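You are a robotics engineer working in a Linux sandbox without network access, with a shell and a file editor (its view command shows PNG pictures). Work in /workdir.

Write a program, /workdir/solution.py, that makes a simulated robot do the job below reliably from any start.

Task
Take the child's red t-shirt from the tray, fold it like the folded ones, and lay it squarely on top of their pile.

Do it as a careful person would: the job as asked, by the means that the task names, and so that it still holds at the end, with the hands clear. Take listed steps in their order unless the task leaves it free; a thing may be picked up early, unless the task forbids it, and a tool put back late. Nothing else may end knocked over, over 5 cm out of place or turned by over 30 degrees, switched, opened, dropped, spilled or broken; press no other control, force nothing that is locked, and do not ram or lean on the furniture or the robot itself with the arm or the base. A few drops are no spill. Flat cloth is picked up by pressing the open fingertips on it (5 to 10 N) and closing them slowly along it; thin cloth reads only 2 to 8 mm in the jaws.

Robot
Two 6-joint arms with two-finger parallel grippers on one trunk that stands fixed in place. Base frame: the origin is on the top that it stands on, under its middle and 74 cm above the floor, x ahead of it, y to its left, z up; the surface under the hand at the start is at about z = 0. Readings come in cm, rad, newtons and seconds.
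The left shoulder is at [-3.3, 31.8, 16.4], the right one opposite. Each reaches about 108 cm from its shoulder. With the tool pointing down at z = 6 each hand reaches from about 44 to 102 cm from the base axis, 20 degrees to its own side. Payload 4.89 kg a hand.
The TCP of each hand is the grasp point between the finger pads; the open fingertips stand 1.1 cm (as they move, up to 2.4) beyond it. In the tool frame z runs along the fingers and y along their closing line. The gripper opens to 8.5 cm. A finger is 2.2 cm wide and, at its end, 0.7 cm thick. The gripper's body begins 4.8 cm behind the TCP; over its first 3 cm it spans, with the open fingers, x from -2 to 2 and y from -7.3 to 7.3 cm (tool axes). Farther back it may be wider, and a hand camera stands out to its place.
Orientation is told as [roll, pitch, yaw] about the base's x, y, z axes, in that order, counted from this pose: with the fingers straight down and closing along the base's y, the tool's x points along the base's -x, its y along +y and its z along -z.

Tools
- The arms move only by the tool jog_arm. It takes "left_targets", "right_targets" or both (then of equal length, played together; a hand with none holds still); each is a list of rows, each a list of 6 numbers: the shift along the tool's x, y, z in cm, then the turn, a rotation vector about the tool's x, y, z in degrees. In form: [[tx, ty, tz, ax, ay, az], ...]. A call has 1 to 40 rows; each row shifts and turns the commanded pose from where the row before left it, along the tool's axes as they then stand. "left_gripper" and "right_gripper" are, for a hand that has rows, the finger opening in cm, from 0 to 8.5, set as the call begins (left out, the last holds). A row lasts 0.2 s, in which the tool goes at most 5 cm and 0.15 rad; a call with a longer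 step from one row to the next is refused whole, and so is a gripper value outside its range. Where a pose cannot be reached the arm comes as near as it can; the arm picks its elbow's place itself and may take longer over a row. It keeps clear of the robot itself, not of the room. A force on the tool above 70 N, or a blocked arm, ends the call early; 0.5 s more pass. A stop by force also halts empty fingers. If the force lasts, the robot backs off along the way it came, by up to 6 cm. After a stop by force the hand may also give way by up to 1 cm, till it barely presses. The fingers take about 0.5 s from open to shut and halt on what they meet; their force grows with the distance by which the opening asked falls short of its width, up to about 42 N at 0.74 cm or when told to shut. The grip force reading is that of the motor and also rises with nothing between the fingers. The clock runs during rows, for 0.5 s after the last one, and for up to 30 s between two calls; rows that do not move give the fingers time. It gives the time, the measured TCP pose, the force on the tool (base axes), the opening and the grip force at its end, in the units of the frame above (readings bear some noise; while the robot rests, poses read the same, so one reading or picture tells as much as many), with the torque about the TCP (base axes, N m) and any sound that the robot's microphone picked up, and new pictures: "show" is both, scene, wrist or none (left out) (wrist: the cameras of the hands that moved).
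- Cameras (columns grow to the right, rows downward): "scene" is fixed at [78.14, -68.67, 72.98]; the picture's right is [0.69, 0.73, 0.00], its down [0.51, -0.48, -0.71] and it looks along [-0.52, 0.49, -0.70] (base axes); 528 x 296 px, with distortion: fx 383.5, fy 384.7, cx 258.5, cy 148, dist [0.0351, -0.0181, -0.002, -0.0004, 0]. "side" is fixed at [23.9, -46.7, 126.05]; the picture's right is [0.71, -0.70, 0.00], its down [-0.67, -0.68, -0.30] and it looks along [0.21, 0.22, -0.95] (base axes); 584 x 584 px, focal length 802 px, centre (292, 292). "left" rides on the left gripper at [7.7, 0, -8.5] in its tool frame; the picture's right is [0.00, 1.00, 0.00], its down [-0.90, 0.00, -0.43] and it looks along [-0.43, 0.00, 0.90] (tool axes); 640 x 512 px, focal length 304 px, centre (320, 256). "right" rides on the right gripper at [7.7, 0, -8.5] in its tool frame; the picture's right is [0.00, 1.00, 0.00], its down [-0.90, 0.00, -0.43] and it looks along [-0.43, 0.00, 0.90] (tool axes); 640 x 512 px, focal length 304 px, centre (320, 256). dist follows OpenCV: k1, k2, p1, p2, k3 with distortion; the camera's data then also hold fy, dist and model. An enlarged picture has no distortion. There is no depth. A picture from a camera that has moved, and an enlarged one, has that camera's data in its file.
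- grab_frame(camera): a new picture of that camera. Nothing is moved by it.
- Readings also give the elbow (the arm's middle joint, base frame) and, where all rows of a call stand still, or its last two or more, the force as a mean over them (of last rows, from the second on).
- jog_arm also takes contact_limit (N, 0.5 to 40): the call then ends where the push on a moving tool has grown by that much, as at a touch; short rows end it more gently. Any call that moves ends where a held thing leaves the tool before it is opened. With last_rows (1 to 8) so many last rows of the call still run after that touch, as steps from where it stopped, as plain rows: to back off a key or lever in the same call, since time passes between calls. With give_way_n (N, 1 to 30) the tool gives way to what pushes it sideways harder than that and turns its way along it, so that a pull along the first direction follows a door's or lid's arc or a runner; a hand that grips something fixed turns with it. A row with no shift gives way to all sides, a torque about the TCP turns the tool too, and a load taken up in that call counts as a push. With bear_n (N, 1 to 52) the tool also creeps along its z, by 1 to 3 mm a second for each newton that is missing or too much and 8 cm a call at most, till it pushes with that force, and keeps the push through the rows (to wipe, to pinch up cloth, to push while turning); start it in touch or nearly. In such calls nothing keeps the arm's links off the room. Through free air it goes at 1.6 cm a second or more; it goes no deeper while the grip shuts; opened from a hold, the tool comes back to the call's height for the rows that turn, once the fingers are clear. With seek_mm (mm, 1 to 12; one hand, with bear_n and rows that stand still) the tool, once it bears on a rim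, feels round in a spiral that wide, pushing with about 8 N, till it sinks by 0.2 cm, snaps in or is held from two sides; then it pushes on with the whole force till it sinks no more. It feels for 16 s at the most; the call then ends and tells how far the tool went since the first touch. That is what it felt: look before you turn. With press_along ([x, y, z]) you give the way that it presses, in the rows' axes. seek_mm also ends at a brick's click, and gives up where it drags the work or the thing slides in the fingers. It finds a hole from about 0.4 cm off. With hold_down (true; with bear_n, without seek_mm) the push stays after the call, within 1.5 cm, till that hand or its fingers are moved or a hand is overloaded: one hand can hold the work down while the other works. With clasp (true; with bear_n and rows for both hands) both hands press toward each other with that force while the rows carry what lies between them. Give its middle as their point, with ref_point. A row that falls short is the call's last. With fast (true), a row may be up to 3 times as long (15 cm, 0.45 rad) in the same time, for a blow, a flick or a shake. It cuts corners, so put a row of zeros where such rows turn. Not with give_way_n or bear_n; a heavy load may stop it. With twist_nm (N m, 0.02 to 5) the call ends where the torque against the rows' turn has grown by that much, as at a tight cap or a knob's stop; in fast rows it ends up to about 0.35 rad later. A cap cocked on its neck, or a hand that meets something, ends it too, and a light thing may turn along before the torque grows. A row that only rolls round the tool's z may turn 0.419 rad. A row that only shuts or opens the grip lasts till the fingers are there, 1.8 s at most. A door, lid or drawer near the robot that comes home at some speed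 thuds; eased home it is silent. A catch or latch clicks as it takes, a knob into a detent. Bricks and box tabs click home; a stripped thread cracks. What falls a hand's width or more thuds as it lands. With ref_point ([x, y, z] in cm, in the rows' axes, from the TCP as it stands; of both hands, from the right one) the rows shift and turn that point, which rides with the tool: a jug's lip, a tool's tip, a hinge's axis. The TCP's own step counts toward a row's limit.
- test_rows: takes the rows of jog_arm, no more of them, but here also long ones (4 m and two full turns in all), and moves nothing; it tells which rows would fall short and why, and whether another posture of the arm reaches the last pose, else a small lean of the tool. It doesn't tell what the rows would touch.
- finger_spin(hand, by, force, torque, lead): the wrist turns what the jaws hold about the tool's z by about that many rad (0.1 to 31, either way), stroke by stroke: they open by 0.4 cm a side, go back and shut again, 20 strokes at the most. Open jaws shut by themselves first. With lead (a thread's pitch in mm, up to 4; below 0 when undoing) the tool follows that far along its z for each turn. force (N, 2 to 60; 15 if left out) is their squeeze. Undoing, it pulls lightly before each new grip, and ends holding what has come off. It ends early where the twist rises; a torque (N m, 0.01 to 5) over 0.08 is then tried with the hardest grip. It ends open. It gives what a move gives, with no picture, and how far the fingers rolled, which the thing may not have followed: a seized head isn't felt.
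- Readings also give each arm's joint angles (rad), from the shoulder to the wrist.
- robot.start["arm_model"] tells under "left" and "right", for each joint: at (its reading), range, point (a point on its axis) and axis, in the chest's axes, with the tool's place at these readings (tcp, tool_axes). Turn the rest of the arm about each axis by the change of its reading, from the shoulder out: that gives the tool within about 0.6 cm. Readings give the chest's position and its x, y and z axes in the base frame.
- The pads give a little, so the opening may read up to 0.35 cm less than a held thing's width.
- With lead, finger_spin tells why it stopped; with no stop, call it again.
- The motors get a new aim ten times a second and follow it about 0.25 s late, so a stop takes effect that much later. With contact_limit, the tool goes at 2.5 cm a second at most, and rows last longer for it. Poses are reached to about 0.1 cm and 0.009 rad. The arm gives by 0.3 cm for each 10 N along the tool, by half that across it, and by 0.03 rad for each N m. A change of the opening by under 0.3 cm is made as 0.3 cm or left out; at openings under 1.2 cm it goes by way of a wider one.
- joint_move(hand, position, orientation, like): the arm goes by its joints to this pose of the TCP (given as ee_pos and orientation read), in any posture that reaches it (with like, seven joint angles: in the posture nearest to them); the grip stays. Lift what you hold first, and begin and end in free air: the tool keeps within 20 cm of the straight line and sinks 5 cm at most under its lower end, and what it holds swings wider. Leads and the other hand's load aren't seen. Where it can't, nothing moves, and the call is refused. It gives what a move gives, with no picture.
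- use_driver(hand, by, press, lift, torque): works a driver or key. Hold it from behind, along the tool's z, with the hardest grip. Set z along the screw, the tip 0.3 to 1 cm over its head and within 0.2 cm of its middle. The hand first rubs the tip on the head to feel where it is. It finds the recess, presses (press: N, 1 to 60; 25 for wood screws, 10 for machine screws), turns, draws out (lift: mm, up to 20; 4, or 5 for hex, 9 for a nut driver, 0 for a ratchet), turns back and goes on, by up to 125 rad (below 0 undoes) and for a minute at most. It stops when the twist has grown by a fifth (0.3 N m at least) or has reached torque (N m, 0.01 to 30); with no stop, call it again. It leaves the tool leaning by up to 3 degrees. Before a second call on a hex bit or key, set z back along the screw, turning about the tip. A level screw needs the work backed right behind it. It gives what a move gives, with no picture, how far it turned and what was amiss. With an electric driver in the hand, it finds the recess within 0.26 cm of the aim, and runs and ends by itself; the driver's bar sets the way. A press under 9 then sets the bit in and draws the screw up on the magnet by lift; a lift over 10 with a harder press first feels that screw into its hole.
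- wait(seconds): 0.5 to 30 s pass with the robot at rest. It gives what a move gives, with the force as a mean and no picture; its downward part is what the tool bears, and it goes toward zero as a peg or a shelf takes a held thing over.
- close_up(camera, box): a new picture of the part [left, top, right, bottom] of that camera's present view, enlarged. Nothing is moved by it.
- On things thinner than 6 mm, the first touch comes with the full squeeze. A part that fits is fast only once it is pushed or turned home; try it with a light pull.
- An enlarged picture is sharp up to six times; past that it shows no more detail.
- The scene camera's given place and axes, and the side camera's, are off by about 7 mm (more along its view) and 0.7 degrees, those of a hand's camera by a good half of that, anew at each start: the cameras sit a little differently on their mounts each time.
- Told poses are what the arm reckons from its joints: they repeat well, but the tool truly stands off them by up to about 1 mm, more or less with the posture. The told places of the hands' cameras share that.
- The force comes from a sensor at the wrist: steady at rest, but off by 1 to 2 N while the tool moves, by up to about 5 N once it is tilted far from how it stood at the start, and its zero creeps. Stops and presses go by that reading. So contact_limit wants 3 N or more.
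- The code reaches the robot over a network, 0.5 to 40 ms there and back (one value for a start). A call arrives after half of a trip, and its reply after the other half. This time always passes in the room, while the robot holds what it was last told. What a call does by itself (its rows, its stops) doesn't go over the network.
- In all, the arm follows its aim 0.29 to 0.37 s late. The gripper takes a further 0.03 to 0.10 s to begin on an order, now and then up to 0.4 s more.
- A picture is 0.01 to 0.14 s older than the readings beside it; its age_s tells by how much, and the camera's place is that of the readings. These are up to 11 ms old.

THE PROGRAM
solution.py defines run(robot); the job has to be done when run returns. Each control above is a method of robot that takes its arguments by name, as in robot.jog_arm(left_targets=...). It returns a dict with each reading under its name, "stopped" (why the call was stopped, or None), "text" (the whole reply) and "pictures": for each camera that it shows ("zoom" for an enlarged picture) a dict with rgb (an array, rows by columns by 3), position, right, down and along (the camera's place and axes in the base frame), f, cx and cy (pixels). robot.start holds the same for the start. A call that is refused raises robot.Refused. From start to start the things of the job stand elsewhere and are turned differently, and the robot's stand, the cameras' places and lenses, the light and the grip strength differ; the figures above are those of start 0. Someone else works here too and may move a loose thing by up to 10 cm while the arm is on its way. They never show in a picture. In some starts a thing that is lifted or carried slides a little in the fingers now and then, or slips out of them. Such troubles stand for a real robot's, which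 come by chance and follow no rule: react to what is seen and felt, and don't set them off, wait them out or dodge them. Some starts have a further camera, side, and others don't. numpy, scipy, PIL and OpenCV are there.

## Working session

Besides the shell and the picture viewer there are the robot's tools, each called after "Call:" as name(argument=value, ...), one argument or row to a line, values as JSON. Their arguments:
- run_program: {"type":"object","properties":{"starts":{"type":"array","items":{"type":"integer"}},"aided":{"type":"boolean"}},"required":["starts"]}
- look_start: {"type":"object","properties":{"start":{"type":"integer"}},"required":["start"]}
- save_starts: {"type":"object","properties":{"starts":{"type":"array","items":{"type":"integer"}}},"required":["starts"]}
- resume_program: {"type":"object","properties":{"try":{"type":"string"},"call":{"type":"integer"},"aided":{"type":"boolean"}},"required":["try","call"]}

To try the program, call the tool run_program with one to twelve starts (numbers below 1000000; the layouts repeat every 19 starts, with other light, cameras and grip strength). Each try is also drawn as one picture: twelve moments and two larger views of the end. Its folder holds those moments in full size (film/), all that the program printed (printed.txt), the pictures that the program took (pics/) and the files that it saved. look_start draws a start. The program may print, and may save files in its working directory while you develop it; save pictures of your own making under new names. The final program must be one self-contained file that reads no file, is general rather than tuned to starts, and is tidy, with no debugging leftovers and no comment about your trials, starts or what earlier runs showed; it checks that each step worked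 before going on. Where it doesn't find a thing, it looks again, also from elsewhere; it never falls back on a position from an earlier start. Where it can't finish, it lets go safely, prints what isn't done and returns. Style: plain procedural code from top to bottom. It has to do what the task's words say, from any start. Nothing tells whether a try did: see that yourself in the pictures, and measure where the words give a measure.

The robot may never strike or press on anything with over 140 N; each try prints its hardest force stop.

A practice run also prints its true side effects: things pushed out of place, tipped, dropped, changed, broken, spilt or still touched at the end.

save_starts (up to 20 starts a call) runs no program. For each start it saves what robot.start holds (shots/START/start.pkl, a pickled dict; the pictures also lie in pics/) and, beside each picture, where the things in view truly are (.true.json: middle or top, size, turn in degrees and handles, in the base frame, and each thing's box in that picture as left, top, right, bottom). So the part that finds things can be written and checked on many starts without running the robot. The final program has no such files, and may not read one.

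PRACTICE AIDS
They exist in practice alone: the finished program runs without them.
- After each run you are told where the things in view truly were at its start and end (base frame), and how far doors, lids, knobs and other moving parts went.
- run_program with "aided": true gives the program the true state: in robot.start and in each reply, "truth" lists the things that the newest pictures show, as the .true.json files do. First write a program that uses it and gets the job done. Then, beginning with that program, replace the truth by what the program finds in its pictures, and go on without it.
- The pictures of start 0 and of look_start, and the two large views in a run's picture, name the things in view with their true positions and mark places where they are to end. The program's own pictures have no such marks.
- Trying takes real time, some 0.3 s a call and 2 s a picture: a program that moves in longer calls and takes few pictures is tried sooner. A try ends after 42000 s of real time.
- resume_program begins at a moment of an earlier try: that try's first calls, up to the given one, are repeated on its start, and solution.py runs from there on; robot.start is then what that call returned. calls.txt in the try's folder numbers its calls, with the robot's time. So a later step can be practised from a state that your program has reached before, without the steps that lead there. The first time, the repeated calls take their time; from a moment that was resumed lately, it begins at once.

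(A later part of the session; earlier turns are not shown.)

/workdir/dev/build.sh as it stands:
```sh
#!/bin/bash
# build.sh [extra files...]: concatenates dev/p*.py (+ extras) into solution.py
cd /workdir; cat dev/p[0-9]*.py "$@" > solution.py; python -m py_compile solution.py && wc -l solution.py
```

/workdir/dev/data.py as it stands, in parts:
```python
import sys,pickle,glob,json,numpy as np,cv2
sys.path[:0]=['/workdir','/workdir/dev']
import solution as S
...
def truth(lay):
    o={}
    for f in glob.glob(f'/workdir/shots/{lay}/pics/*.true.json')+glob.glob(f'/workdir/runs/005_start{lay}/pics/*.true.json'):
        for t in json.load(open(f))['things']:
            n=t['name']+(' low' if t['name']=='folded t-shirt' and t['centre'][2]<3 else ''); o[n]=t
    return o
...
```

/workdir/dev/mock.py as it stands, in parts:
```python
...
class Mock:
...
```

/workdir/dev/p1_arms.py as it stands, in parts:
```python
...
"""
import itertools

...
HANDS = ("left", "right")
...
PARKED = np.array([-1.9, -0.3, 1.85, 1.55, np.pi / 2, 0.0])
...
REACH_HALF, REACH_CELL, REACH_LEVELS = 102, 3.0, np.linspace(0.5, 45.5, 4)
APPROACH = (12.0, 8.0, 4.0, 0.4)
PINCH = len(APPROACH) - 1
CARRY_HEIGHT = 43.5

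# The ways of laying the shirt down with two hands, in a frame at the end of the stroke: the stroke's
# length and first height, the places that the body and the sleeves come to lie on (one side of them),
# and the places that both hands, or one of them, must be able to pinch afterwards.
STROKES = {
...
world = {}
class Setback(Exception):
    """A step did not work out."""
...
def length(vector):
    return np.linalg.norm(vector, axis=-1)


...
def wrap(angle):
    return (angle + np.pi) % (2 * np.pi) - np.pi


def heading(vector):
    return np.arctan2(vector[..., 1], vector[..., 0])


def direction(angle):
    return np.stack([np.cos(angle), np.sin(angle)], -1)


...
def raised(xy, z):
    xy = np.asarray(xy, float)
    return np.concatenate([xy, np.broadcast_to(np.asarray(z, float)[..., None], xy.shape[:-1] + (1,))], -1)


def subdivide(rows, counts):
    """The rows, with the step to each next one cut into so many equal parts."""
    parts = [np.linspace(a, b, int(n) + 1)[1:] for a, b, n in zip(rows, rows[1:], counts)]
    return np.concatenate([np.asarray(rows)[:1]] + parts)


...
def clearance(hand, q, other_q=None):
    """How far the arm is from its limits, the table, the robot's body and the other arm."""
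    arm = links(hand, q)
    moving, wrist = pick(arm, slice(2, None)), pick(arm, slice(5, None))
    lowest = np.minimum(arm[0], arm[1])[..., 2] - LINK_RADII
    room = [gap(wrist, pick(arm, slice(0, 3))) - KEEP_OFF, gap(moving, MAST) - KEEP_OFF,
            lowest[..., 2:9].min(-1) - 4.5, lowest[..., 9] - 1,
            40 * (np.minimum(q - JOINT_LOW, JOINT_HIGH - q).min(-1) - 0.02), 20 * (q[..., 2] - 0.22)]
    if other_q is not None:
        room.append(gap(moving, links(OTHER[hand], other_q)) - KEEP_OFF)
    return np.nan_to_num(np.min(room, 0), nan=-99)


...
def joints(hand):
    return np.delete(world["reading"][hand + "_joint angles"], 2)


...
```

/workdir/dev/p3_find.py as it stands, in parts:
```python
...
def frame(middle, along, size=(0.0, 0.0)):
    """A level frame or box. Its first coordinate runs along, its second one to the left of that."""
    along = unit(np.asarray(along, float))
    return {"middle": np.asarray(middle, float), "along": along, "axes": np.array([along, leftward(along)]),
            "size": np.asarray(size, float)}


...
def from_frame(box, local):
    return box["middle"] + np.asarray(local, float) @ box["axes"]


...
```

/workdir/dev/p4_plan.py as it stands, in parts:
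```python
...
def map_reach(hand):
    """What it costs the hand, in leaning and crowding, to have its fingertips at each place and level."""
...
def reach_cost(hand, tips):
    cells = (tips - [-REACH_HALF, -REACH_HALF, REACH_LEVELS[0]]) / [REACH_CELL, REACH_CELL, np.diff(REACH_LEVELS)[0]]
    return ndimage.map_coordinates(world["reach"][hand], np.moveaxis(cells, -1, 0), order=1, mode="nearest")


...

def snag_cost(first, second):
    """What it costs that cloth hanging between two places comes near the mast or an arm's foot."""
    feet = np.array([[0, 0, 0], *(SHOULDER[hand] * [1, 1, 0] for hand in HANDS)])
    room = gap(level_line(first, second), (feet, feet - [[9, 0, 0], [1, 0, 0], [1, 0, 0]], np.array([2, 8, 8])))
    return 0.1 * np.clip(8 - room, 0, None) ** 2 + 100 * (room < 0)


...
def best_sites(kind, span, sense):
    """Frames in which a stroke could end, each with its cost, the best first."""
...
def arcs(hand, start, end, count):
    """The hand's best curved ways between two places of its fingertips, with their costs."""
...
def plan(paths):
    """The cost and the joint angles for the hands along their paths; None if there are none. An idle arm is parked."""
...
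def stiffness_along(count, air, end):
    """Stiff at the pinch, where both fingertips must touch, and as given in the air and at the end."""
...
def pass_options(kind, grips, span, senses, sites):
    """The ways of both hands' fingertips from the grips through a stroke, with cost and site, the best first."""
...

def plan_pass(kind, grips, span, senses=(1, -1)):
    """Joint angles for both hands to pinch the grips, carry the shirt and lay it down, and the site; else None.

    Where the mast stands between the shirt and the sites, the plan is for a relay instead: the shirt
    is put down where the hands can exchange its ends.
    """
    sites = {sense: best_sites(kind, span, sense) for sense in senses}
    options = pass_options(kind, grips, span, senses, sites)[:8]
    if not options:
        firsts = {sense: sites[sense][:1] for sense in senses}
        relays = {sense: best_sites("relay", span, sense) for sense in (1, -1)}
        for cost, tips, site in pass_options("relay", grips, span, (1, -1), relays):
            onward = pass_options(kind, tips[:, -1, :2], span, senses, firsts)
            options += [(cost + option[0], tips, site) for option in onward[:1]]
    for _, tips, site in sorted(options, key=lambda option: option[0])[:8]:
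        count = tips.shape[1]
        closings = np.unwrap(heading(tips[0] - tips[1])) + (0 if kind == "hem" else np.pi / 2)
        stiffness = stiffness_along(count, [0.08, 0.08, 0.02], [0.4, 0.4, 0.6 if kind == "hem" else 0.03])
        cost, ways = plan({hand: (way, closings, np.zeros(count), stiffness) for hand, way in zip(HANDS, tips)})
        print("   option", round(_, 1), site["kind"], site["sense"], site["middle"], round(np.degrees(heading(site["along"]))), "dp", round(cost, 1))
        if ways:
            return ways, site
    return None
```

```bash
cd /workdir; python - <<'E'
s=open('/workdir/dev/p4_plan.py').read()
a=s.index('def plan_pass(')
s=s[:a]+'''def relay_options(kind, grips, span, senses, sites):
    """Ways to put the shirt down where the hands can exchange its ends and go on to the best sites."""
    relays = {sense: best_sites("relay", span, sense) for sense in (1, -1)}
    options = []
    for cost, tips, site in pass_options("relay", grips, span, (1, -1), relays):
        onward = pass_options(kind, tips[:, -1, :2], span, senses, {sense: sites[sense][:1] for sense in senses})
        options += [(cost + option[0], tips, site) for option in onward[:1]]
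    return sorted(options, key=lambda option: option[0])


def plan_pass(kind, grips, span, senses):
    """Joint angles for both hands to pinch the grips, carry the shirt and lay it down, and the site.

    Where the mast stands between the shirt and all good sites, the plan is for a relay instead.
    """
    sites = {sense: best_sites(kind, span, sense) for sense in senses}
    for source in (pass_options, relay_options):
        plans = []
        for rough_cost, tips, site in source(kind, grips, span, senses, sites)[:8]:
            count = tips.shape[1]
            closings = np.unwrap(heading(tips[0] - tips[1])) + (0 if kind == "hem" else np.pi / 2)
            stiffness = stiffness_along(count, [0.08, 0.08, 0.02], [0.4, 0.4, 0.6 if kind == "hem" else 0.03])
            cost, ways = plan({hand: (way, closings, np.zeros(count), stiffness) for hand, way in zip(HANDS, tips)})
            print("   option", round(rough_cost, 1), site["kind"], site["sense"], site["middle"], round(np.degrees(heading(site["along"]))), "dp", round(cost, 1))  # DEV
            plans += [(rough_cost + 0.5 * cost, ways, site)] if ways else []
            if cost < 6 or len(plans) == 3:
                break
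        if plans:
            return min(plans, key=lambda choice: choice[0])[1:]
    raise Setback("the hands have no way to spread the shirt from where it lies")


def plan_alone(paths):
    """Joint angles for the hand, and the one of these paths, that suit best; the hand that is out is preferred."""
    choices = []
    for hand, path in itertools.product(HANDS, paths):
        path = path(hand)
        if reach_cost(hand, path[0]).max() < 55:
            cost, ways = plan({hand: path})
            choices += [(cost + 3 * np.allclose(joints(hand), PARKED, atol=0.05), ways)] if ways else []
    print("   alone", [(list(ways), round(cost, 1)) for cost, ways in choices])  # DEV
    if not choices:
        raise Setback("neither hand has a way for the next move")
    return min(choices, key=lambda choice: choice[0])[1]


def plan_fold(grip, goal, end_height):
    """Joint angles for one hand to pinch the grip and take it over to the goal in an arch, leaning back."""
    reach = length(goal - grip)
    angles = np.linspace(0, np.pi, max(8, int(reach / 3)))[1:]
    shares = (1 - np.cos(angles)) / 2
    arch = raised(grip + shares[:, None] * (goal - grip), 0.3 + (end_height - 0.3) * shares + 0.41 * reach * np.sin(angles))
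    tips = np.concatenate([raised(np.tile(grip, (PINCH + 1, 1)), APPROACH), arch])
    aheads = np.r_[np.zeros(PINCH + 1), -np.radians(35) * angles / np.pi]
    path = tips, np.full(len(tips), heading(goal - grip)), aheads, stiffness_along(len(tips), [0.6, 0.2, 1.5], [1, 0.5, 3])
    return plan_alone([lambda hand: path])


def lay_line(pile):
    """The way of the fingertips that lays a hanging bundle on the pile, collar first, and the tool's lean."""
    corners = np.array([(-20, 24, 0), (-18.5, 20, 0), (-3, 4.5, -0.17), (0, 2, -0.35)])
    back, height, lean = subdivide(corners, [1, 5, 1]).T
    along = back + pile["size"][0] / 2 - BUNDLE_LEAD
    return raised(from_frame(pile, np.outer(along, [1, 0])), pile["top"] + height), lean


def plan_carry(bundle, pile):
    """Joint angles for one hand to pinch the bundle's fold, let it hang, turn it and lay it on the pile."""
    lay, lean = lay_line(pile)
    peel = np.array([(0, z + 0.8) for z in APPROACH] + [(2.5, 5), (5, 9), (8.5, 13), (12, 17), (14, 21), (15, 25),
                                                        (15, lay[0, 2])])
    lift = raised(from_frame(bundle, np.outer(bundle["size"][0] / 2 - BUNDLE_INSET - peel[:, 0], [1, 0])), peel[:, 1])
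    first = heading(-bundle["along"])
    shortest = wrap(heading(pile["along"]) - first)

    def path(hand, turn):
        count = int(max(length(lay[0] - lift[-1]) / 3.8, abs(turn) / 0.2)) + 3
        ways, costs = arcs(hand, lift[-1], lay[0], count)
        route = ways[(costs + snag_cost(ways, ways, 14).sum(1)).argmin()]
        tips = np.concatenate([lift, route[1:-1], lay])
        closings = first + turn * np.clip((np.arange(len(tips)) - len(lift) + 1) / (count - 1), 0, 1)
        stiffness = stiffness_along(len(tips), [0.4, 0.15, 0.1], [1.5, 0.3, 99])
        stiffness[-len(lay):, 2] = 99
        return tips, closings, np.r_[np.zeros(len(tips) - len(lay)), lean], stiffness

    return plan_alone([functools.partial(path, turn=turn) for turn in (shortest, shortest - np.copysign(2 * np.pi, shortest))])
'''
s=s.replace('''def snag_cost(first, second):''','''def snag_cost(first, second, margin=8):''').replace("np.clip(8 - room, 0, None)","np.clip(margin - room, 0, None)")
open('/workdir/dev/p4_plan.py','w').write(s)
s=open('/workdir/dev/p1_arms.py').read()
s=s.replace('APPROACH = (12.0, 8.0, 4.0, 0.4)','APPROACH = (16.0, 12.0, 8.0, 4.0, 0.4)').replace('import itertools','import functools\nimport itertools')
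s=s.replace('CARRY_HEIGHT = 43.5\n','''CARRY_HEIGHT = 43.5

# The bundle is pinched this far inside its fold, and the fold comes to lie this far beyond the fingertips.
BUNDLE_INSET, BUNDLE_LEAD = 3.2, 7.8
''').replace("lowest[..., 2:9].min(-1) - 4.5","lowest[..., 2:9].min(-1) - 5.5")
open('/workdir/dev/p1_arms.py','w').write(s)
E
dev/build.sh; cat > /tmp/t6.py <<'E'
import sys,time,io,contextlib; sys.path.insert(0,'/workdir/dev')
from data import *
from mock import Mock
W=pickle.load(open('/workdir/dev/worlds.pkl','rb'))
reach={h:S.map_reach(h) for h in S.HANDS}; pickle.dump(reach,open('/workdir/dev/reach.pkl','wb'))
def q(f,*a):
    b=io.StringIO()
    with contextlib.redirect_stdout(b):
        try: r=f(*a)
        except S.Setback as e: r=None; print('FAIL')
    return r,b.getvalue().replace('np.float64','').replace('   option','').replace('   alone','').replace("'",'').replace('[','').replace(']','').replace('(','').replace(')','').replace(',','').replace('left ','L').replace('right ','R').replace('\n',';')
def folds(site):
    o=[]
    for s in(1,-1):
        for a,b,h in(((-30,20),(-30,-2),1.8),((-.7,15.3),(-2.2,3),1.2)):
            o.append(q(S.plan_fold,S.from_frame(site,[a[0],s*a[1]]),S.from_frame(site,[b[0],s*b[1]]),h)[1])
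    o.append(q(S.plan_fold,S.from_frame(site,[-.5,0]),S.from_frame(site,[-34,0]),2.4)[1])
    B=S.frame(S.from_frame(site,[-29.7,0]),site['along'],(25,18)); o.append(' carry'+q(S.plan_carry,B,S.world['pile'])[1]); print('     ',*o)
for lay in map(int,sys.argv[1:]):
    m=Mock(S,lay); S.world.update(W[lay],reach=reach); P=S.world['pile']; P['size']=P['size']+[1.8,.9]; P['top']=5
    t=truth(lay)['wash tray']; F=S.frame(t['centre'][:2],S.direction(np.radians(t['yaw']-97)))
    g=S.from_frame(F,[(6.3,-7.5),(-5.7,8.5)]); t=time.time()
    r,x=q(S.plan_pass,'sleeves',g,42,(1,-1)); print('layout',lay,x)
    if r and r[1]['kind']=='relay': r,x=q(S.plan_pass,'sleeves',S.from_frame(r[1],[(0,21),(0,-21)]),42,(1,-1)); print('  ',x)
    if not r: continue
    r,x=q(S.plan_pass,'hem',S.from_frame(r[1],[(-28,15),(-28,-15)]),30.5,(1,-1)); print('  ',x)
    if not r: continue
    folds(r[1])
    r,x=q(S.plan_pass,'hem',S.from_frame(r[1],[(0,15),(0,-15)]),30.5,(-r[1]['sense'],)); print('  ',x)
    if r: folds(r[1])
E
export OMP_NUM_THREADS=1; (python /tmp/t6.py 0 4 5 15 18 10 > /tmp/o1 &  python /tmp/t6.py 2 13 14 3 6 > /tmp/o2; wait); cat /tmp/o1 /tmp/o2
```

```text
804 solution.py
layout 0  3.3 sleeves 1 48. 14. 75 dp 0.5;
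    3.4 hem 1 62.  0. 5 dp 0.5;
       L1.0 R1.0;  L1.2 R1.2;  L1.0 R1.0;  L1.2 R1.2;  L0.5 R0.5;  carry L0.0 L0.0 R9.2 R9.8;
    3.2 hem -1  24. -12. -155 dp 0.5;
       L1.0 R1.0;  L1.2 R1.2;  L1.0 R1.0;  L1.2 R1.2;  L0.5 R0.5;  carry L0.0 R9.2;
layout 4  14.9 sleeves 1 44. -6. 45 dp 11.5; 15.0 sleeves -1  20. -36. -135 dp 14.9; 15.2 sleeves -1  24. -28. -145 dp 10.7;
    4.5 hem 1  46. -26. -35 dp 0.5;
       L1.0 R3.3;  L1.2 R1.2;  L5.6 R37.1;  L2.5 R1.2;  L1.2 R1.2;  carry L0.0 L0.0 R0.0 R1.2;
    6.6 hem -1 18. -2. 145 dp 1.4;
       L9.6 R3.4;  L1.6 R1.4;  L1.0 R1.0;  L1.2 R1.2;  L1.0 R0.5;  carry L0.0 R0.0;
layout 5  17.6 sleeves -1  20. -42. -155 dp 15.5; 17.9 sleeves -1  20. -44. -170 dp 13.8; 18.1 sleeves -1  18. -34. -160 dp 11.3;
    5.9 hem 1 48. -2. 45 dp 0.5;
       L1.1 R1.1;  L1.2 R1.2;  L1.0 R1.0;  L1.2 R1.2;  L5.8 R8.2;  carry R0.5 R0.5;
    19.4 hem -1  28. -28. -125 dp 3.0;
       L1.0 R1.0;  L1.2 R3.5;  L1.0 R1.0;  L1.2 R5.5;  L1.5 R1.7;  carry L0.6 R0.5;
layout 15  8.8 sleeves -1  30. -28. -110 dp 34.3; 9.5 sleeves -1  24. -28. -105 dp 42.9; 10.3 sleeves -1  22. -26. -115 dp 38.3;
    6.5 hem 1  50. -20. -15 dp 0.5;
       L1.0 R4.0;  L1.2 R1.2;  L50.2;  L1.2 R1.2;  L3.6 R1.1;  carry L0.0 L0.0 R2.8;
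    9.9 hem -1 16. -6. 160 dp 2.1;
       L1.0 R1.0;  L1.2 R16.3;  L1.0 R1.0;  L1.2 R1.7;  L0.5 R0.5;  carry L0.0 R2.6;
layout 18  10.4 sleeves -1  18. -42. -155 dp 16.3; 11.8 sleeves -1  18. -46. -165 dp 17.5; 12.9 sleeves -1  16. -38. -145 dp 16.4;
    19.6 hem 1 42.  4. 50 dp 0.5;
       ;FAIL;  L1.2 R1.2;  L1.3 R1.0;  L1.2 R1.2;  L2.2 R8.2;  carry R0.6 R0.6;
    29.1 hem -1  20. -30. -115 dp 18.1; 34.1 hem -1 34.  0. 75 dp 4.7;
       L3.3 R12.9;  L1.2 R1.2;  L2.8 R6.4;  L1.2 R1.2;  L14.9;  carry L21.8 R0.6 R1.8;
layout 10  4.5 sleeves -1 24.  0. 180 dp 6.8; 5.0 sleeves 1 36. 14. 85 dp 7.7; 5.2 sleeves -1  34. -16. -90 dp 8.8;
    3.8 hem 1 54.  2. 5 dp 0.5;
       L1.0 R1.0;  L1.2 R1.2;  L1.0 R1.0;  L1.2 R1.2;  L1.5 R1.1;  carry L0.0 L0.0 R10.4 R11.2;
    6.2 hem -1 16.  4. 170 dp 1.3;
       L1.0 R1.0;  L1.2 R1.2;  L1.0 R1.0;  L2.2 R1.2;  L0.5 R0.5;  carry L0.0 R9.3;
layout 2  11.2 sleeves -1 -42.   4. -125 dp inf; 41.9 sleeves -1 -42.   4. -125 dp inf; 18.4 relay -1 -34.  16. -105 dp 11.5; 20.9 relay 1 12. 26. 85 dp 1.7;
    13.5 sleeves -1 -42.   4. -125 dp inf; 15.8 sleeves -1 -44.  26. 125 dp inf; 15.9 sleeves 1 -18.   2. -35 dp inf; 16.1 sleeves -1 -42.  22. 135 dp inf; 16.2 sleeves -1 -48.  28. 140 dp inf; 16.6 sleeves -1 -44.  24. 145 dp inf; 16.7 sleeves 1 -16.   8. -15 dp inf; 16.8 sleeves 1 -16.  -2. -45 dp inf; 20.8 relay -1 -34.  16. -105 dp 22.8; 21.4 relay 1 -20.  10. -75 dp inf; 23.0 relay 1 12. 26. 85 dp inf; 23.0 relay 1 12. 26. 85 dp 13.0; 23.3 relay 1 -16.   6. -70 dp inf; 23.5 relay 1 10. 16. -90 dp inf; 23.6 relay 1 -26.   8. -70 dp inf; 23.7 relay -1 12. 26. 85 dp inf;
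   FAIL;
layout 13  11.2 sleeves -1 -42.   6. -130 dp inf; 11.2 sleeves -1 -38.   6. -120 dp inf; 42.2 sleeves -1 -38.   6. -120 dp inf; 46.5 sleeves -1 -42.   6. -130 dp inf; 75.4 sleeves 1 -28.  12. -45 dp inf; 18.8 relay -1 -34.  16. -105 dp 11.5; 21.2 relay -1 -28.  16. -100 dp 6.3; 21.3 relay 1 12. 26. 85 dp 1.7;
    13.5 sleeves -1 -42.   6. -130 dp inf; 13.7 sleeves -1 -38.   6. -120 dp inf; 16.3 sleeves 1 -16.   2. -45 dp inf; 16.5 sleeves -1 -50.  36. 135 dp inf; 16.5 sleeves 1 -18.   6. -35 dp inf; 16.7 sleeves -1 -38.   6. -120 dp inf; 16.8 sleeves -1 -48.  30. 140 dp inf; 17.4 sleeves 1 -14.   2. -30 dp inf; 21.4 relay -1 -34.  16. -105 dp 22.8; 22.3 relay 1 -20.  10. -75 dp inf; 23.5 relay 1 12. 26. 85 dp inf; 23.5 relay 1 12. 16. -90 dp inf; 23.5 relay 1 12. 26. 85 dp 13.0; 23.6 relay -1 -28.  16. -100 dp 17.6;
   FAIL;
layout 14  18.8 relay -1 -32.  16. -105 dp 14.5; 22.4 relay -1 -32.  12. -95 dp 18.0; 22.4 relay -1 -36.   6. -100 dp 32.1;
    5.0 sleeves 1 -22.   0. -35 dp 4.8;
    5.6 hem -1 -52.  24. 150 dp 2.3;
       L10.3 R28.1;  L1.2 R7.3;  L5.5;  L1.2;  L5.8 R23.3;  carry L3.3;
    7.7 hem 1 -16.   4. -25 dp 3.1;
       L1.0;  L5.6;  L1.0 R11.6;  L46.3 R21.1;  L3.2 R49.7;  carry L2.3;
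layout 3  10.5 sleeves -1 -38.   8. -125 dp inf; 38.9 sleeves -1 -38.   8. -125 dp inf; 52.0 sleeves 1 -20.   2. -60 dp inf; 17.3 relay -1 -32.  16. -105 dp 10.1; 18.9 relay 1 12. 26. 85 dp 1.7;
    12.7 sleeves -1 -38.   8. -125 dp inf; 13.9 sleeves -1 -42.  26. 125 dp inf; 14.4 sleeves -1 -44.  28. 135 dp inf; 14.9 sleeves -1 -38.   8. -125 dp inf; 15.4 sleeves -1 -48.  32. 140 dp inf; 15.6 sleeves -1 -46.  26. 145 dp inf; 15.6 sleeves -1 -40.  22. 135 dp inf; 15.7 sleeves -1 -50.  34. 130 dp inf; 19.6 relay -1 -32.  16. -105 dp 21.5; 20.1 relay 1 -20.  10. -75 dp inf; 20.9 relay 1 12. 26. 85 dp inf; 20.9 relay 1 12. 26. 85 dp 13.0; 21.6 relay 1 12. 22. 75 dp inf; 21.7 relay -1 12. 26. 85 dp inf; 21.9 relay 1 -22.   6. -65 dp inf; 22.0 relay 1 10. 20. 65 dp inf;
   FAIL;
layout 6  19.2 relay -1 -34.  16. -105 dp 11.5; 21.1 relay -1 -36.   6. -100 dp 24.6; 21.4 relay 1 10. 24. 75 dp 1.7;
    14.8 sleeves -1 -52.  26. 145 dp inf; 15.1 sleeves -1 -48.  20. 150 dp inf; 15.3 sleeves 1 -20.   0. -35 dp inf; 15.5 sleeves 1 -16.  -4. -30 dp inf; 15.5 sleeves 1 -18.   2. -20 dp inf; 15.8 sleeves 1 -18.   8. -5 dp inf; 16.3 sleeves -1 -54.  28. 135 dp inf; 16.6 sleeves 1 -14.   4. -10 dp inf; 20.7 relay -1 -34.  16. -105 dp 23.9; 21.3 relay 1 -20.  10. -75 dp inf; 22.3 relay -1 -36.   6. -100 dp 36.9; 22.3 relay 1 -32.  22. 85 dp 25.3;
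    54.6 hem -1 -56.  24. 150 dp inf; 55.3 hem -1 -50.  26. 145 dp inf; 55.5 hem -1 -56.  28. 140 dp inf; 56.1 hem -1 -54.  20. 160 dp inf; 56.4 hem -1 -50.  30. 135 dp inf; 57.6 hem -1 -48.  20. 155 dp inf; 57.6 hem -1 -52.  32. 125 dp inf; 57.8 hem -1 -50.  16. 165 dp inf; 65.4 relay 1  6. 22. 75 dp 48.7; 66.5 relay -1 -32.  20. 85 dp inf; 66.5 relay 1  6. 24. 90 dp 47.9; 67.0 relay -1 -32.  16. 95 dp inf; 67.4 relay 1  4. 24. 65 dp 50.8;
       ;FAIL;  L12.9 R3.2;  ;FAIL;  L6.4 R5.1;  ;FAIL;  carry ;FAIL;
    13.6 hem -1 -56.  24. 150 dp inf; 13.6 hem -1 -50.  26. 145 dp inf; 14.1 hem -1 -54.  20. 160 dp inf; 15.8 hem -1 -56.  28. 140 dp inf; 15.9 hem -1 -50.  30. 135 dp inf; 17.0 hem -1 -48.  20. 155 dp inf; 17.1 hem -1 -50.  16. 165 dp inf; 17.5 hem -1 -52.  32. 125 dp inf; 21.7 relay -1  8. 24. 75 dp inf; 22.0 relay 1  2. 14. -105 dp inf; 22.1 relay -1  6. 22. 65 dp inf; 22.8 relay 1  6. 22. 75 dp 10.9; 23.7 relay 1  6. 16. -95 dp inf; 24.0 relay 1 -24.  10. -75 dp inf; 24.3 relay 1  6. 24. 90 dp 10.6; 24.3 relay 1 -30.  12. -80 dp inf;
       ;FAIL;  L12.9 R3.2;  ;FAIL;  L6.4 R5.1;  ;FAIL;  carry ;FAIL;
```

```bash
cd /workdir && cat dev/build.sh && ls dev runs && wc -l dev/p*.py && cat dev/p1_arms.py
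```

```text
#!/bin/bash
# build.sh [extra files...]: concatenates dev/p*.py (+ extras) into solution.py
cd /workdir; cat dev/p[0-9]*.py "$@" > solution.py; python -m py_compile solution.py && wc -l solution.py
dev:
__pycache__
build.sh
counter
data.py
kin.py
lib0.py
lib1.py
mock.py
mont.py
ortho.py
p1_arms.py
p2_look.py
p3_find.py
p4_plan.py
plan_view.py
reach.pkl
worlds.pkl
x_gather.py

runs:
002_start0
002_start2
003_start2
004_start0
005_start11
005_start13
005_start14
005_start16
005_start18
005_start2
005_start3
005_start5
005_start6
005_start7
005_start8
006_start2
006_start28
006_start47
006_start66
006_start85
006_start9
007_start2
007_start21
007_start59
007_start78
008_start104
008_start28
008_start47
008_start66
008_start85
008_start9
009_start104
009_start28
009_start47
009_start66
009_start85
009_start9
010_start28
011_start66
012_start123
012_start142
012_start161
012_start180
012_start199
012_start218
013_start237
013_start256
013_start275
013_start294
013_start313
013_start332
014_start380
014_start381
014_start382
014_start383
014_start384
014_start385
014_start386
014_start387
014_start388
014_start389
014_start390
014_start391
015_start392
015_start393
015_start394
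015_start395
015_start396
015_start397
015_start398
  312 dev/p1_arms.py
   84 dev/p2_look.py
  123 dev/p3_find.py
  285 dev/p4_plan.py
   25 dev/plan_view.py
  829 total
"""Take the red t-shirt from its tray, fold it and lay it on the pile of folded ones.

The shirt is shaken out by its sleeves and laid flat on its face by its hem, with both hands. One
hand then folds the sides in and the hem up, and turns the bundle over onto the pile. All places
come from the hands' cameras. Lengths are in cm; angles are in rad unless they are called degrees.
"""
import functools
import itertools

import cv2
import numpy as np
from scipy import ndimage
from scipy.spatial import cKDTree
from scipy.spatial.transform import Rotation

HANDS = ("left", "right")
OTHER = {"left": "right", "right": "left"}
UP = np.array([0.0, 0.0, 1.0])

# The robot: two mirrored six-joint arms and the camera mast between them.
MIRROR = {"left": -1, "right": 1}
SHOULDER = {"left": np.array([6.0, 42.0, 16.4]), "right": np.array([6.0, -42.0, 16.4])}
UPPER_ARM, FOREARM, WRIST_OFFSET, WRIST, TOOL = 42.5, 39.2, 13.35, 10.0, 24.2
JOINT_LOW = np.array([-2.967, -1.658, 0.035, -1.152, 0.3, -3.054])
JOINT_HIGH = np.array([2.967, 1.955, 2.862, 4.765, 2.84, 3.054])
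MAST = (np.array([[0.3, 0.0, 8.0], [0.0, 0.0, 0.0]]), np.array([[-17.0, 0.0, 82.0], [0.0, 0.0, 5.0]]),
        np.array([1.8, 5.4]))
LINK_RADII = np.array([7.6, 6.0, 5.0, 6.1, 4.3, 4.6, 4.1, 4.0, 1.8, 2.4, 1.2])
KEEP_OFF = 2.6
TOOL_DOWN = np.diag([-1.0, 1.0, -1.0])
FINGERTIP = 2.4
CAMERA_PLACE = np.array([7.7, 0.0, -8.5])
CAMERA_AXES = np.array([[0.0, 1.0, 0.0], [-0.903, 0.0, -0.429], [-0.429, 0.0, 0.903]])
FOCAL, PICTURE_MIDDLE = 303.8, np.array([320.0, 256.0])
WIDE_OPEN = 8.5
TUCKED = np.array([0.0, -0.62, 2.0, 1.38, np.pi / 2, 0.0])
PARKED = np.array([-1.9, -0.3, 1.85, 1.55, np.pi / 2, 0.0])

# The things: the height of the tray's rim, and how far the pile's board stands out under the pile.
TRAY_RIM = 3.0
BOARD_MARGIN = 3.6

# Planning: the step between tool orientations, the grid of the reach maps and the heights of a pinch.
NOTCH = np.radians(15)
REACH_HALF, REACH_CELL, REACH_LEVELS = 102, 3.0, np.linspace(0.5, 45.5, 4)
APPROACH = (16.0, 12.0, 8.0, 4.0, 0.4)
PINCH = len(APPROACH) - 1
CARRY_HEIGHT = 43.5

# The bundle is pinched this far inside its fold, and the fold comes to lie this far beyond the fingertips.
BUNDLE_INSET, BUNDLE_LEAD = 3.2, 7.8

# The ways of laying the shirt down with two hands, in a frame at the end of the stroke: the stroke's
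# length and first height, the places that the body and the sleeves come to lie on (one side of them),
# and the places that both hands, or one of them, must be able to pinch afterwards.
STROKES = {
    "sleeves": {"run": 30, "drop": 31.5, "choices": 12, "both": [(-28, 15)], "either": [],
                "body": [(1, 0), (1, 8), (1, 16), (-10, 16), (-20, 16), (-30, 16), (-30, 8), (-30, 0), (-15, 0)],
                "sleeves": [(0, 23), (-5, 20)]},
    "hem": {"run": 36, "drop": 37.5, "choices": 12, "both": [], "either": [(0, 15), (-30, 17), (-30, 0), (0, 0)],
            "body": [(2, 0), (2, 8), (2, 16), (-8, 16), (-18, 16), (-28, 16), (-38, 14), (-42, 6), (-42, 0),
                     (-28, 0), (-14, 0)],
            "sleeves": [(-25, 20), (-32, 22)]},
    "relay": {"run": 12, "drop": 31.5, "choices": 40, "both": [(0, -21)], "either": [],
              "body": [(3, 0), (3, 8), (3, 16), (-6, 16), (-14, 16), (-14, 8), (-14, 0)], "sleeves": []},
}

# What is known at the moment: the robot, its last readings and what it has seen.
world = {}


class Setback(Exception):
    """A step did not work out."""


# ---------------------------------------------------------------- geometry

def unit(vector):
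    return vector / np.linalg.norm(vector, axis=-1, keepdims=True)


def length(vector):
    return np.linalg.norm(vector, axis=-1)


def dot(a, b):
    return np.einsum("...i,...i->...", a, b)


def wrap(angle):
    return (angle + np.pi) % (2 * np.pi) - np.pi


def heading(vector):
    return np.arctan2(vector[..., 1], vector[..., 0])


def direction(angle):
    return np.stack([np.cos(angle), np.sin(angle)], -1)


def leftward(vector):
    return np.stack([-vector[..., 1], vector[..., 0]], -1)


def raised(xy, z):
    xy = np.asarray(xy, float)
    return np.concatenate([xy, np.broadcast_to(np.asarray(z, float)[..., None], xy.shape[:-1] + (1,))], -1)


def subdivide(rows, counts):
    """The rows, with the step to each next one cut into so many equal parts."""
    parts = [np.linspace(a, b, int(n) + 1)[1:] for a, b, n in zip(rows, rows[1:], counts)]
    return np.concatenate([np.asarray(rows)[:1]] + parts)


def pick(capsules, index):
    starts, ends, radii = capsules
    return starts[..., index, :], ends[..., index, :], radii[index]


def gap(first, second):
    """The least distance between two sets of capsules (starts, ends, radii)."""
    u, v = (first[1] - first[0])[..., :, None, :], (second[1] - second[0])[..., None, :, :]
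    w = first[0][..., :, None, :] - second[0][..., None, :, :]
    uu, vv, uv, uw, vw = dot(u, u), dot(v, v), dot(u, v), dot(u, w), dot(v, w)
    s = np.clip((uv * vw - vv * uw) / np.maximum(uu * vv - uv * uv, 1e-9), 0, 1)
    t = np.clip((uv * s + vw) / vv, 0, 1)
    s = np.clip((uv * t - uw) / uu, 0, 1)
    squared = dot(w, w) + s * (s * uu + 2 * uw) + t * (t * vv - 2 * vw) - 2 * s * t * uv
    return (np.sqrt(np.maximum(squared, 0)) - first[2][:, None] - second[2]).min((-1, -2))


# ---------------------------------------------------------------- the arms

def arm_plane(hand, pan):
    """The level directions along the arm and toward the side on which its wrist is set off."""
    out = raised(direction(MIRROR[hand] * pan), 0)
    return out, MIRROR[hand] * np.cross(UP, out)


def skeleton(hand, q):
    """The elbow, the wrist's points, the TCP, the tool's axes and the arm's side at joint angles q."""
    out, side = arm_plane(hand, q[..., 0])
    lift, bend, pitch, swing, spin = (q[..., i, None] for i in range(1, 6))
    elbow = SHOULDER[hand] + UPPER_ARM * (np.sin(lift) * out + np.cos(lift) * UP)
    wrist = elbow + FOREARM * (np.sin(lift + bend) * out + np.cos(lift + bend) * UP)
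    droop = lift + bend - pitch
    link = np.cos(droop) * out - np.sin(droop) * UP
    z = np.cos(swing) * side - np.sin(swing) * (np.cos(droop) * UP + np.sin(droop) * out)
    x = -np.cos(spin) * link - MIRROR[hand] * np.sin(spin) * np.cross(z, link)
    knee = wrist + WRIST_OFFSET * side
    root = knee + WRIST * link
    return elbow, wrist, knee, root, root + TOOL * z, np.stack([x, np.cross(z, x), z], -1), side


def tool_pose(hand, q):
    return skeleton(hand, q)[4:6]


def joints_for(hand, tcp, axes):
    """The joint angles for a pose of the tool; NaN where it is out of reach."""
    x, z = axes[..., 0], axes[..., 2]
    root = tcp - TOOL * z - SHOULDER[hand]
    with np.errstate(invalid="ignore", divide="ignore"):
        pan = wrap(MIRROR[hand] * heading(root) - np.arcsin(WRIST_OFFSET / length(root[..., :2])))
        out, side = arm_plane(hand, pan)
        droop = np.arctan2(-dot(z, out), -z[..., 2])
        link = np.cos(droop)[..., None] * out - np.sin(droop)[..., None] * UP
        reach, rise = dot(root - WRIST * link, out), (root - WRIST * link)[..., 2]
        bend = np.arccos((reach ** 2 + rise ** 2 - UPPER_ARM ** 2 - FOREARM ** 2) / (2 * UPPER_ARM * FOREARM))
        lift = np.arctan2(reach, rise) - np.arctan2(FOREARM * np.sin(bend), UPPER_ARM + FOREARM * np.cos(bend))
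        spin = MIRROR[hand] * np.arctan2(-dot(np.cross(z, link), x), -dot(link, x))
        pitch = wrap(lift + bend - droop - 1.8) + 1.8
        return np.stack([pan, lift, bend, pitch, np.arccos(dot(z, side)), spin], -1)


def links(hand, q):
    """The arm as capsules: foot, shoulder, upper arm, elbow, forearm, wrist (3), camera, knuckles, tips."""
    elbow, wrist, knee, root, tcp, axes, side = skeleton(hand, q)
    x, y, z = np.moveaxis(axes, -1, 0)
    shoulder = np.broadcast_to(SHOULDER[hand], tcp.shape)
    ends = [(shoulder * [1, 1, 0], shoulder + UP), (shoulder, shoulder + 14.1 * side),
            (shoulder + 13.9 * side, elbow + 13.9 * side), (elbow + 15.7 * side, elbow - side),
            (elbow + 0.7 * side, wrist + 0.7 * side), (wrist - 1.6 * side, knee),
            (knee + 0.24 * (knee - root), root), (root - 2.1 * z, tcp - 9 * z),
            (tcp - 12 * z + 4 * x, tcp - 10.5 * z + 8.2 * x),
            (tcp - 6.5 * z - 3.8 * y, tcp - 6.5 * z + 3.8 * y), (tcp - 3 * y, tcp + 3 * y)]
    return np.stack([a for a, _ in ends], -2), np.stack([b for _, b in ends], -2), LINK_RADII


def clearance(hand, q, other_q=None):
    """How far the arm is from its limits, the table, the robot's body and the other arm."""
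    arm = links(hand, q)
    moving, wrist = pick(arm, slice(2, None)), pick(arm, slice(5, None))
    lowest = np.minimum(arm[0], arm[1])[..., 2] - LINK_RADII
    room = [gap(wrist, pick(arm, slice(0, 3))) - KEEP_OFF, gap(moving, MAST) - KEEP_OFF,
            lowest[..., 2:9].min(-1) - 5.5, lowest[..., 9] - 1,
            40 * (np.minimum(q - JOINT_LOW, JOINT_HIGH - q).min(-1) - 0.02), 20 * (q[..., 2] - 0.22)]
    if other_q is not None:
        room.append(gap(moving, links(OTHER[hand], other_q)) - KEEP_OFF)
    return np.nan_to_num(np.min(room, 0), nan=-99)


def crowding(room):
    """What it costs to have so little clearance."""
    return 0.5 * np.clip(3 - room, 0, None) ** 2 + 100 * (room < 0)


def leaning(closing, side, ahead, twist):
    """Tool axes for jaws that close along a heading, leant across and along that line, then twisted."""
    angles = np.stack(np.broadcast_arrays(side, ahead, closing + twist - np.pi / 2), -1)
    turn = Rotation.from_euler("yxz", angles.reshape(-1, 3)).as_matrix()
    return turn.reshape(angles.shape[:-1] + (3, 3)) @ TOOL_DOWN


def pose(hand):
    reading = world["reading"]
    turn = Rotation.from_euler("xyz", reading[hand + "_orientation"]).as_matrix()
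    return np.array(reading[hand + "_ee_pos"], float), turn @ TOOL_DOWN


def joints(hand):
    return np.delete(world["reading"][hand + "_joint angles"], 2)


def jog(rows, grip=None, **options):
    """One call of jog_arm with rows for each hand that is named."""
    for hand, targets in rows.items():
        options[hand + "_targets"] = np.asarray(targets, float).tolist()
        if grip is not None:
            options[hand + "_gripper"] = float(grip)
    world["reading"] = world["robot"].jog_arm(**options)
    return world["reading"]["stopped"]


def stay(hands, rows, grip=None, **options):
    return jog({hand: np.zeros((rows, 6)) for hand in hands}, grip, **options)


def follow(paths, step=4.5, grip=None, **options):
    """Move the hands together through their lists of poses. Tells whether a touch ended the move."""
    paths = {hand: [pose(hand)] + list(path) for hand, path in paths.items()}
    rows = {hand: [] for hand in paths}
    for leg in range(len(next(iter(paths.values()))) - 1):
        moves = {}
        for hand, path in paths.items():
            (start, axes), (end, end_axes) = path[leg:leg + 2]
            moves[hand] = end - start, axes, Rotation.from_matrix(axes.T @ end_axes).as_rotvec()
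        count = int(max(max(length(shift) / step, length(turn) / 0.145) for shift, _, turn in moves.values())) + 1
        for (hand, (shift, axes, turn)), k in itertools.product(moves.items(), range(count)):
            axes = axes @ Rotation.from_rotvec(turn * k / count).as_matrix()
            rows[hand].append(np.r_[axes.T @ shift, np.degrees(turn)] / count)
    for first in range(0, len(next(iter(rows.values()))), 40):
        stopped = jog({hand: part[first:first + 40] for hand, part in rows.items()}, grip, **options)
        if stopped and "contact_limit" in options:
            return True
        if stopped or "out of reach" in world["reading"]["text"]:
            break
    for hand, path in paths.items():
        if length(pose(hand)[0] - path[-1][0]) > 1.5:
            raise Setback(f"the {hand} hand did not get where it was to go ({stopped or 'out of reach'})")
    return False


def follow_joints(paths, step=4.5, grip=None, **options):
    return follow({hand: zip(*tool_pose(hand, q)) for hand, q in paths.items()}, step, grip, **options)


def free_route(hand, goal):
    """Joint angles along a clear way to the goal, direct or by way of the tucked arm; else None."""
    start, other = joints(hand), joints(OTHER[hand])
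    floor = min(tool_pose(hand, np.array([start, goal]))[0][:, 2].min() - 1.5, 20)
    needed = min(clearance(hand, np.array([start, goal]), other).min() - 0.2, 1.0)
    tucked = np.array([TUCKED + q * [1, 0, 0, 0, 0, 1] for q in (start, goal)])
    shares, best = np.linspace(0, 1, 6), None
    ways = [[start, start + a * (tucked[0] - start), goal + b * (tucked[1] - goal), goal]
            for a, b in itertools.product(shares, shares)]
    scatter = np.random.default_rng(0).normal(size=(150, 2, 6)) * [0.4, 0.15, 0.2, 0.3, 0.3, 0.4]
    for batch in (ways, [[start, *(tucked + shift), goal] for shift in scatter]):
        for way in map(np.array, batch):
            steps = np.abs(np.diff(way, axis=0)).max(1)
            if best is None or steps.sum() < best[0]:
                route = subdivide(way, np.ceil(steps / 0.05))
                if clearance(hand, route, other).min() >= needed and tool_pose(hand, route)[0][:, 2].min() >= floor:
                    best = steps.sum(), route
        if best:
            return best[1]
    return None


def even_rows(hand, route):
    """The route thinned out to poses that are one full row apart."""
    fine = subdivide(route, np.full(len(route) - 1, 4))
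    tcp, axes = tool_pose(hand, fine)
    turns = Rotation.from_matrix(np.swapaxes(axes[:-1], 1, 2) @ axes[1:]).magnitude()
    effort = np.r_[0, np.cumsum(np.maximum(length(np.diff(tcp, axis=0)) / 4.3, turns / 0.138) + 1e-6)]
    marks = np.linspace(0, effort[-1], int(effort[-1]) + 2)[1:]
    return np.stack([np.interp(marks, effort, angle) for angle in fine.T], -1)


def travel(hand, goal, grip=WIDE_OPEN):
    """Take an empty hand to these joint angles, parking the other arm if it is in the way."""
    if np.abs(joints(hand) - goal).max() < 0.01:
        return
    route = free_route(hand, goal)
    if route is None and not np.allclose(goal, PARKED):
        travel(OTHER[hand], PARKED)
        route = free_route(hand, goal)
    if route is None:
        raise Setback(f"the {hand} arm has no clear way")
    follow_joints({hand: even_rows(hand, route)}, grip=grip)
```

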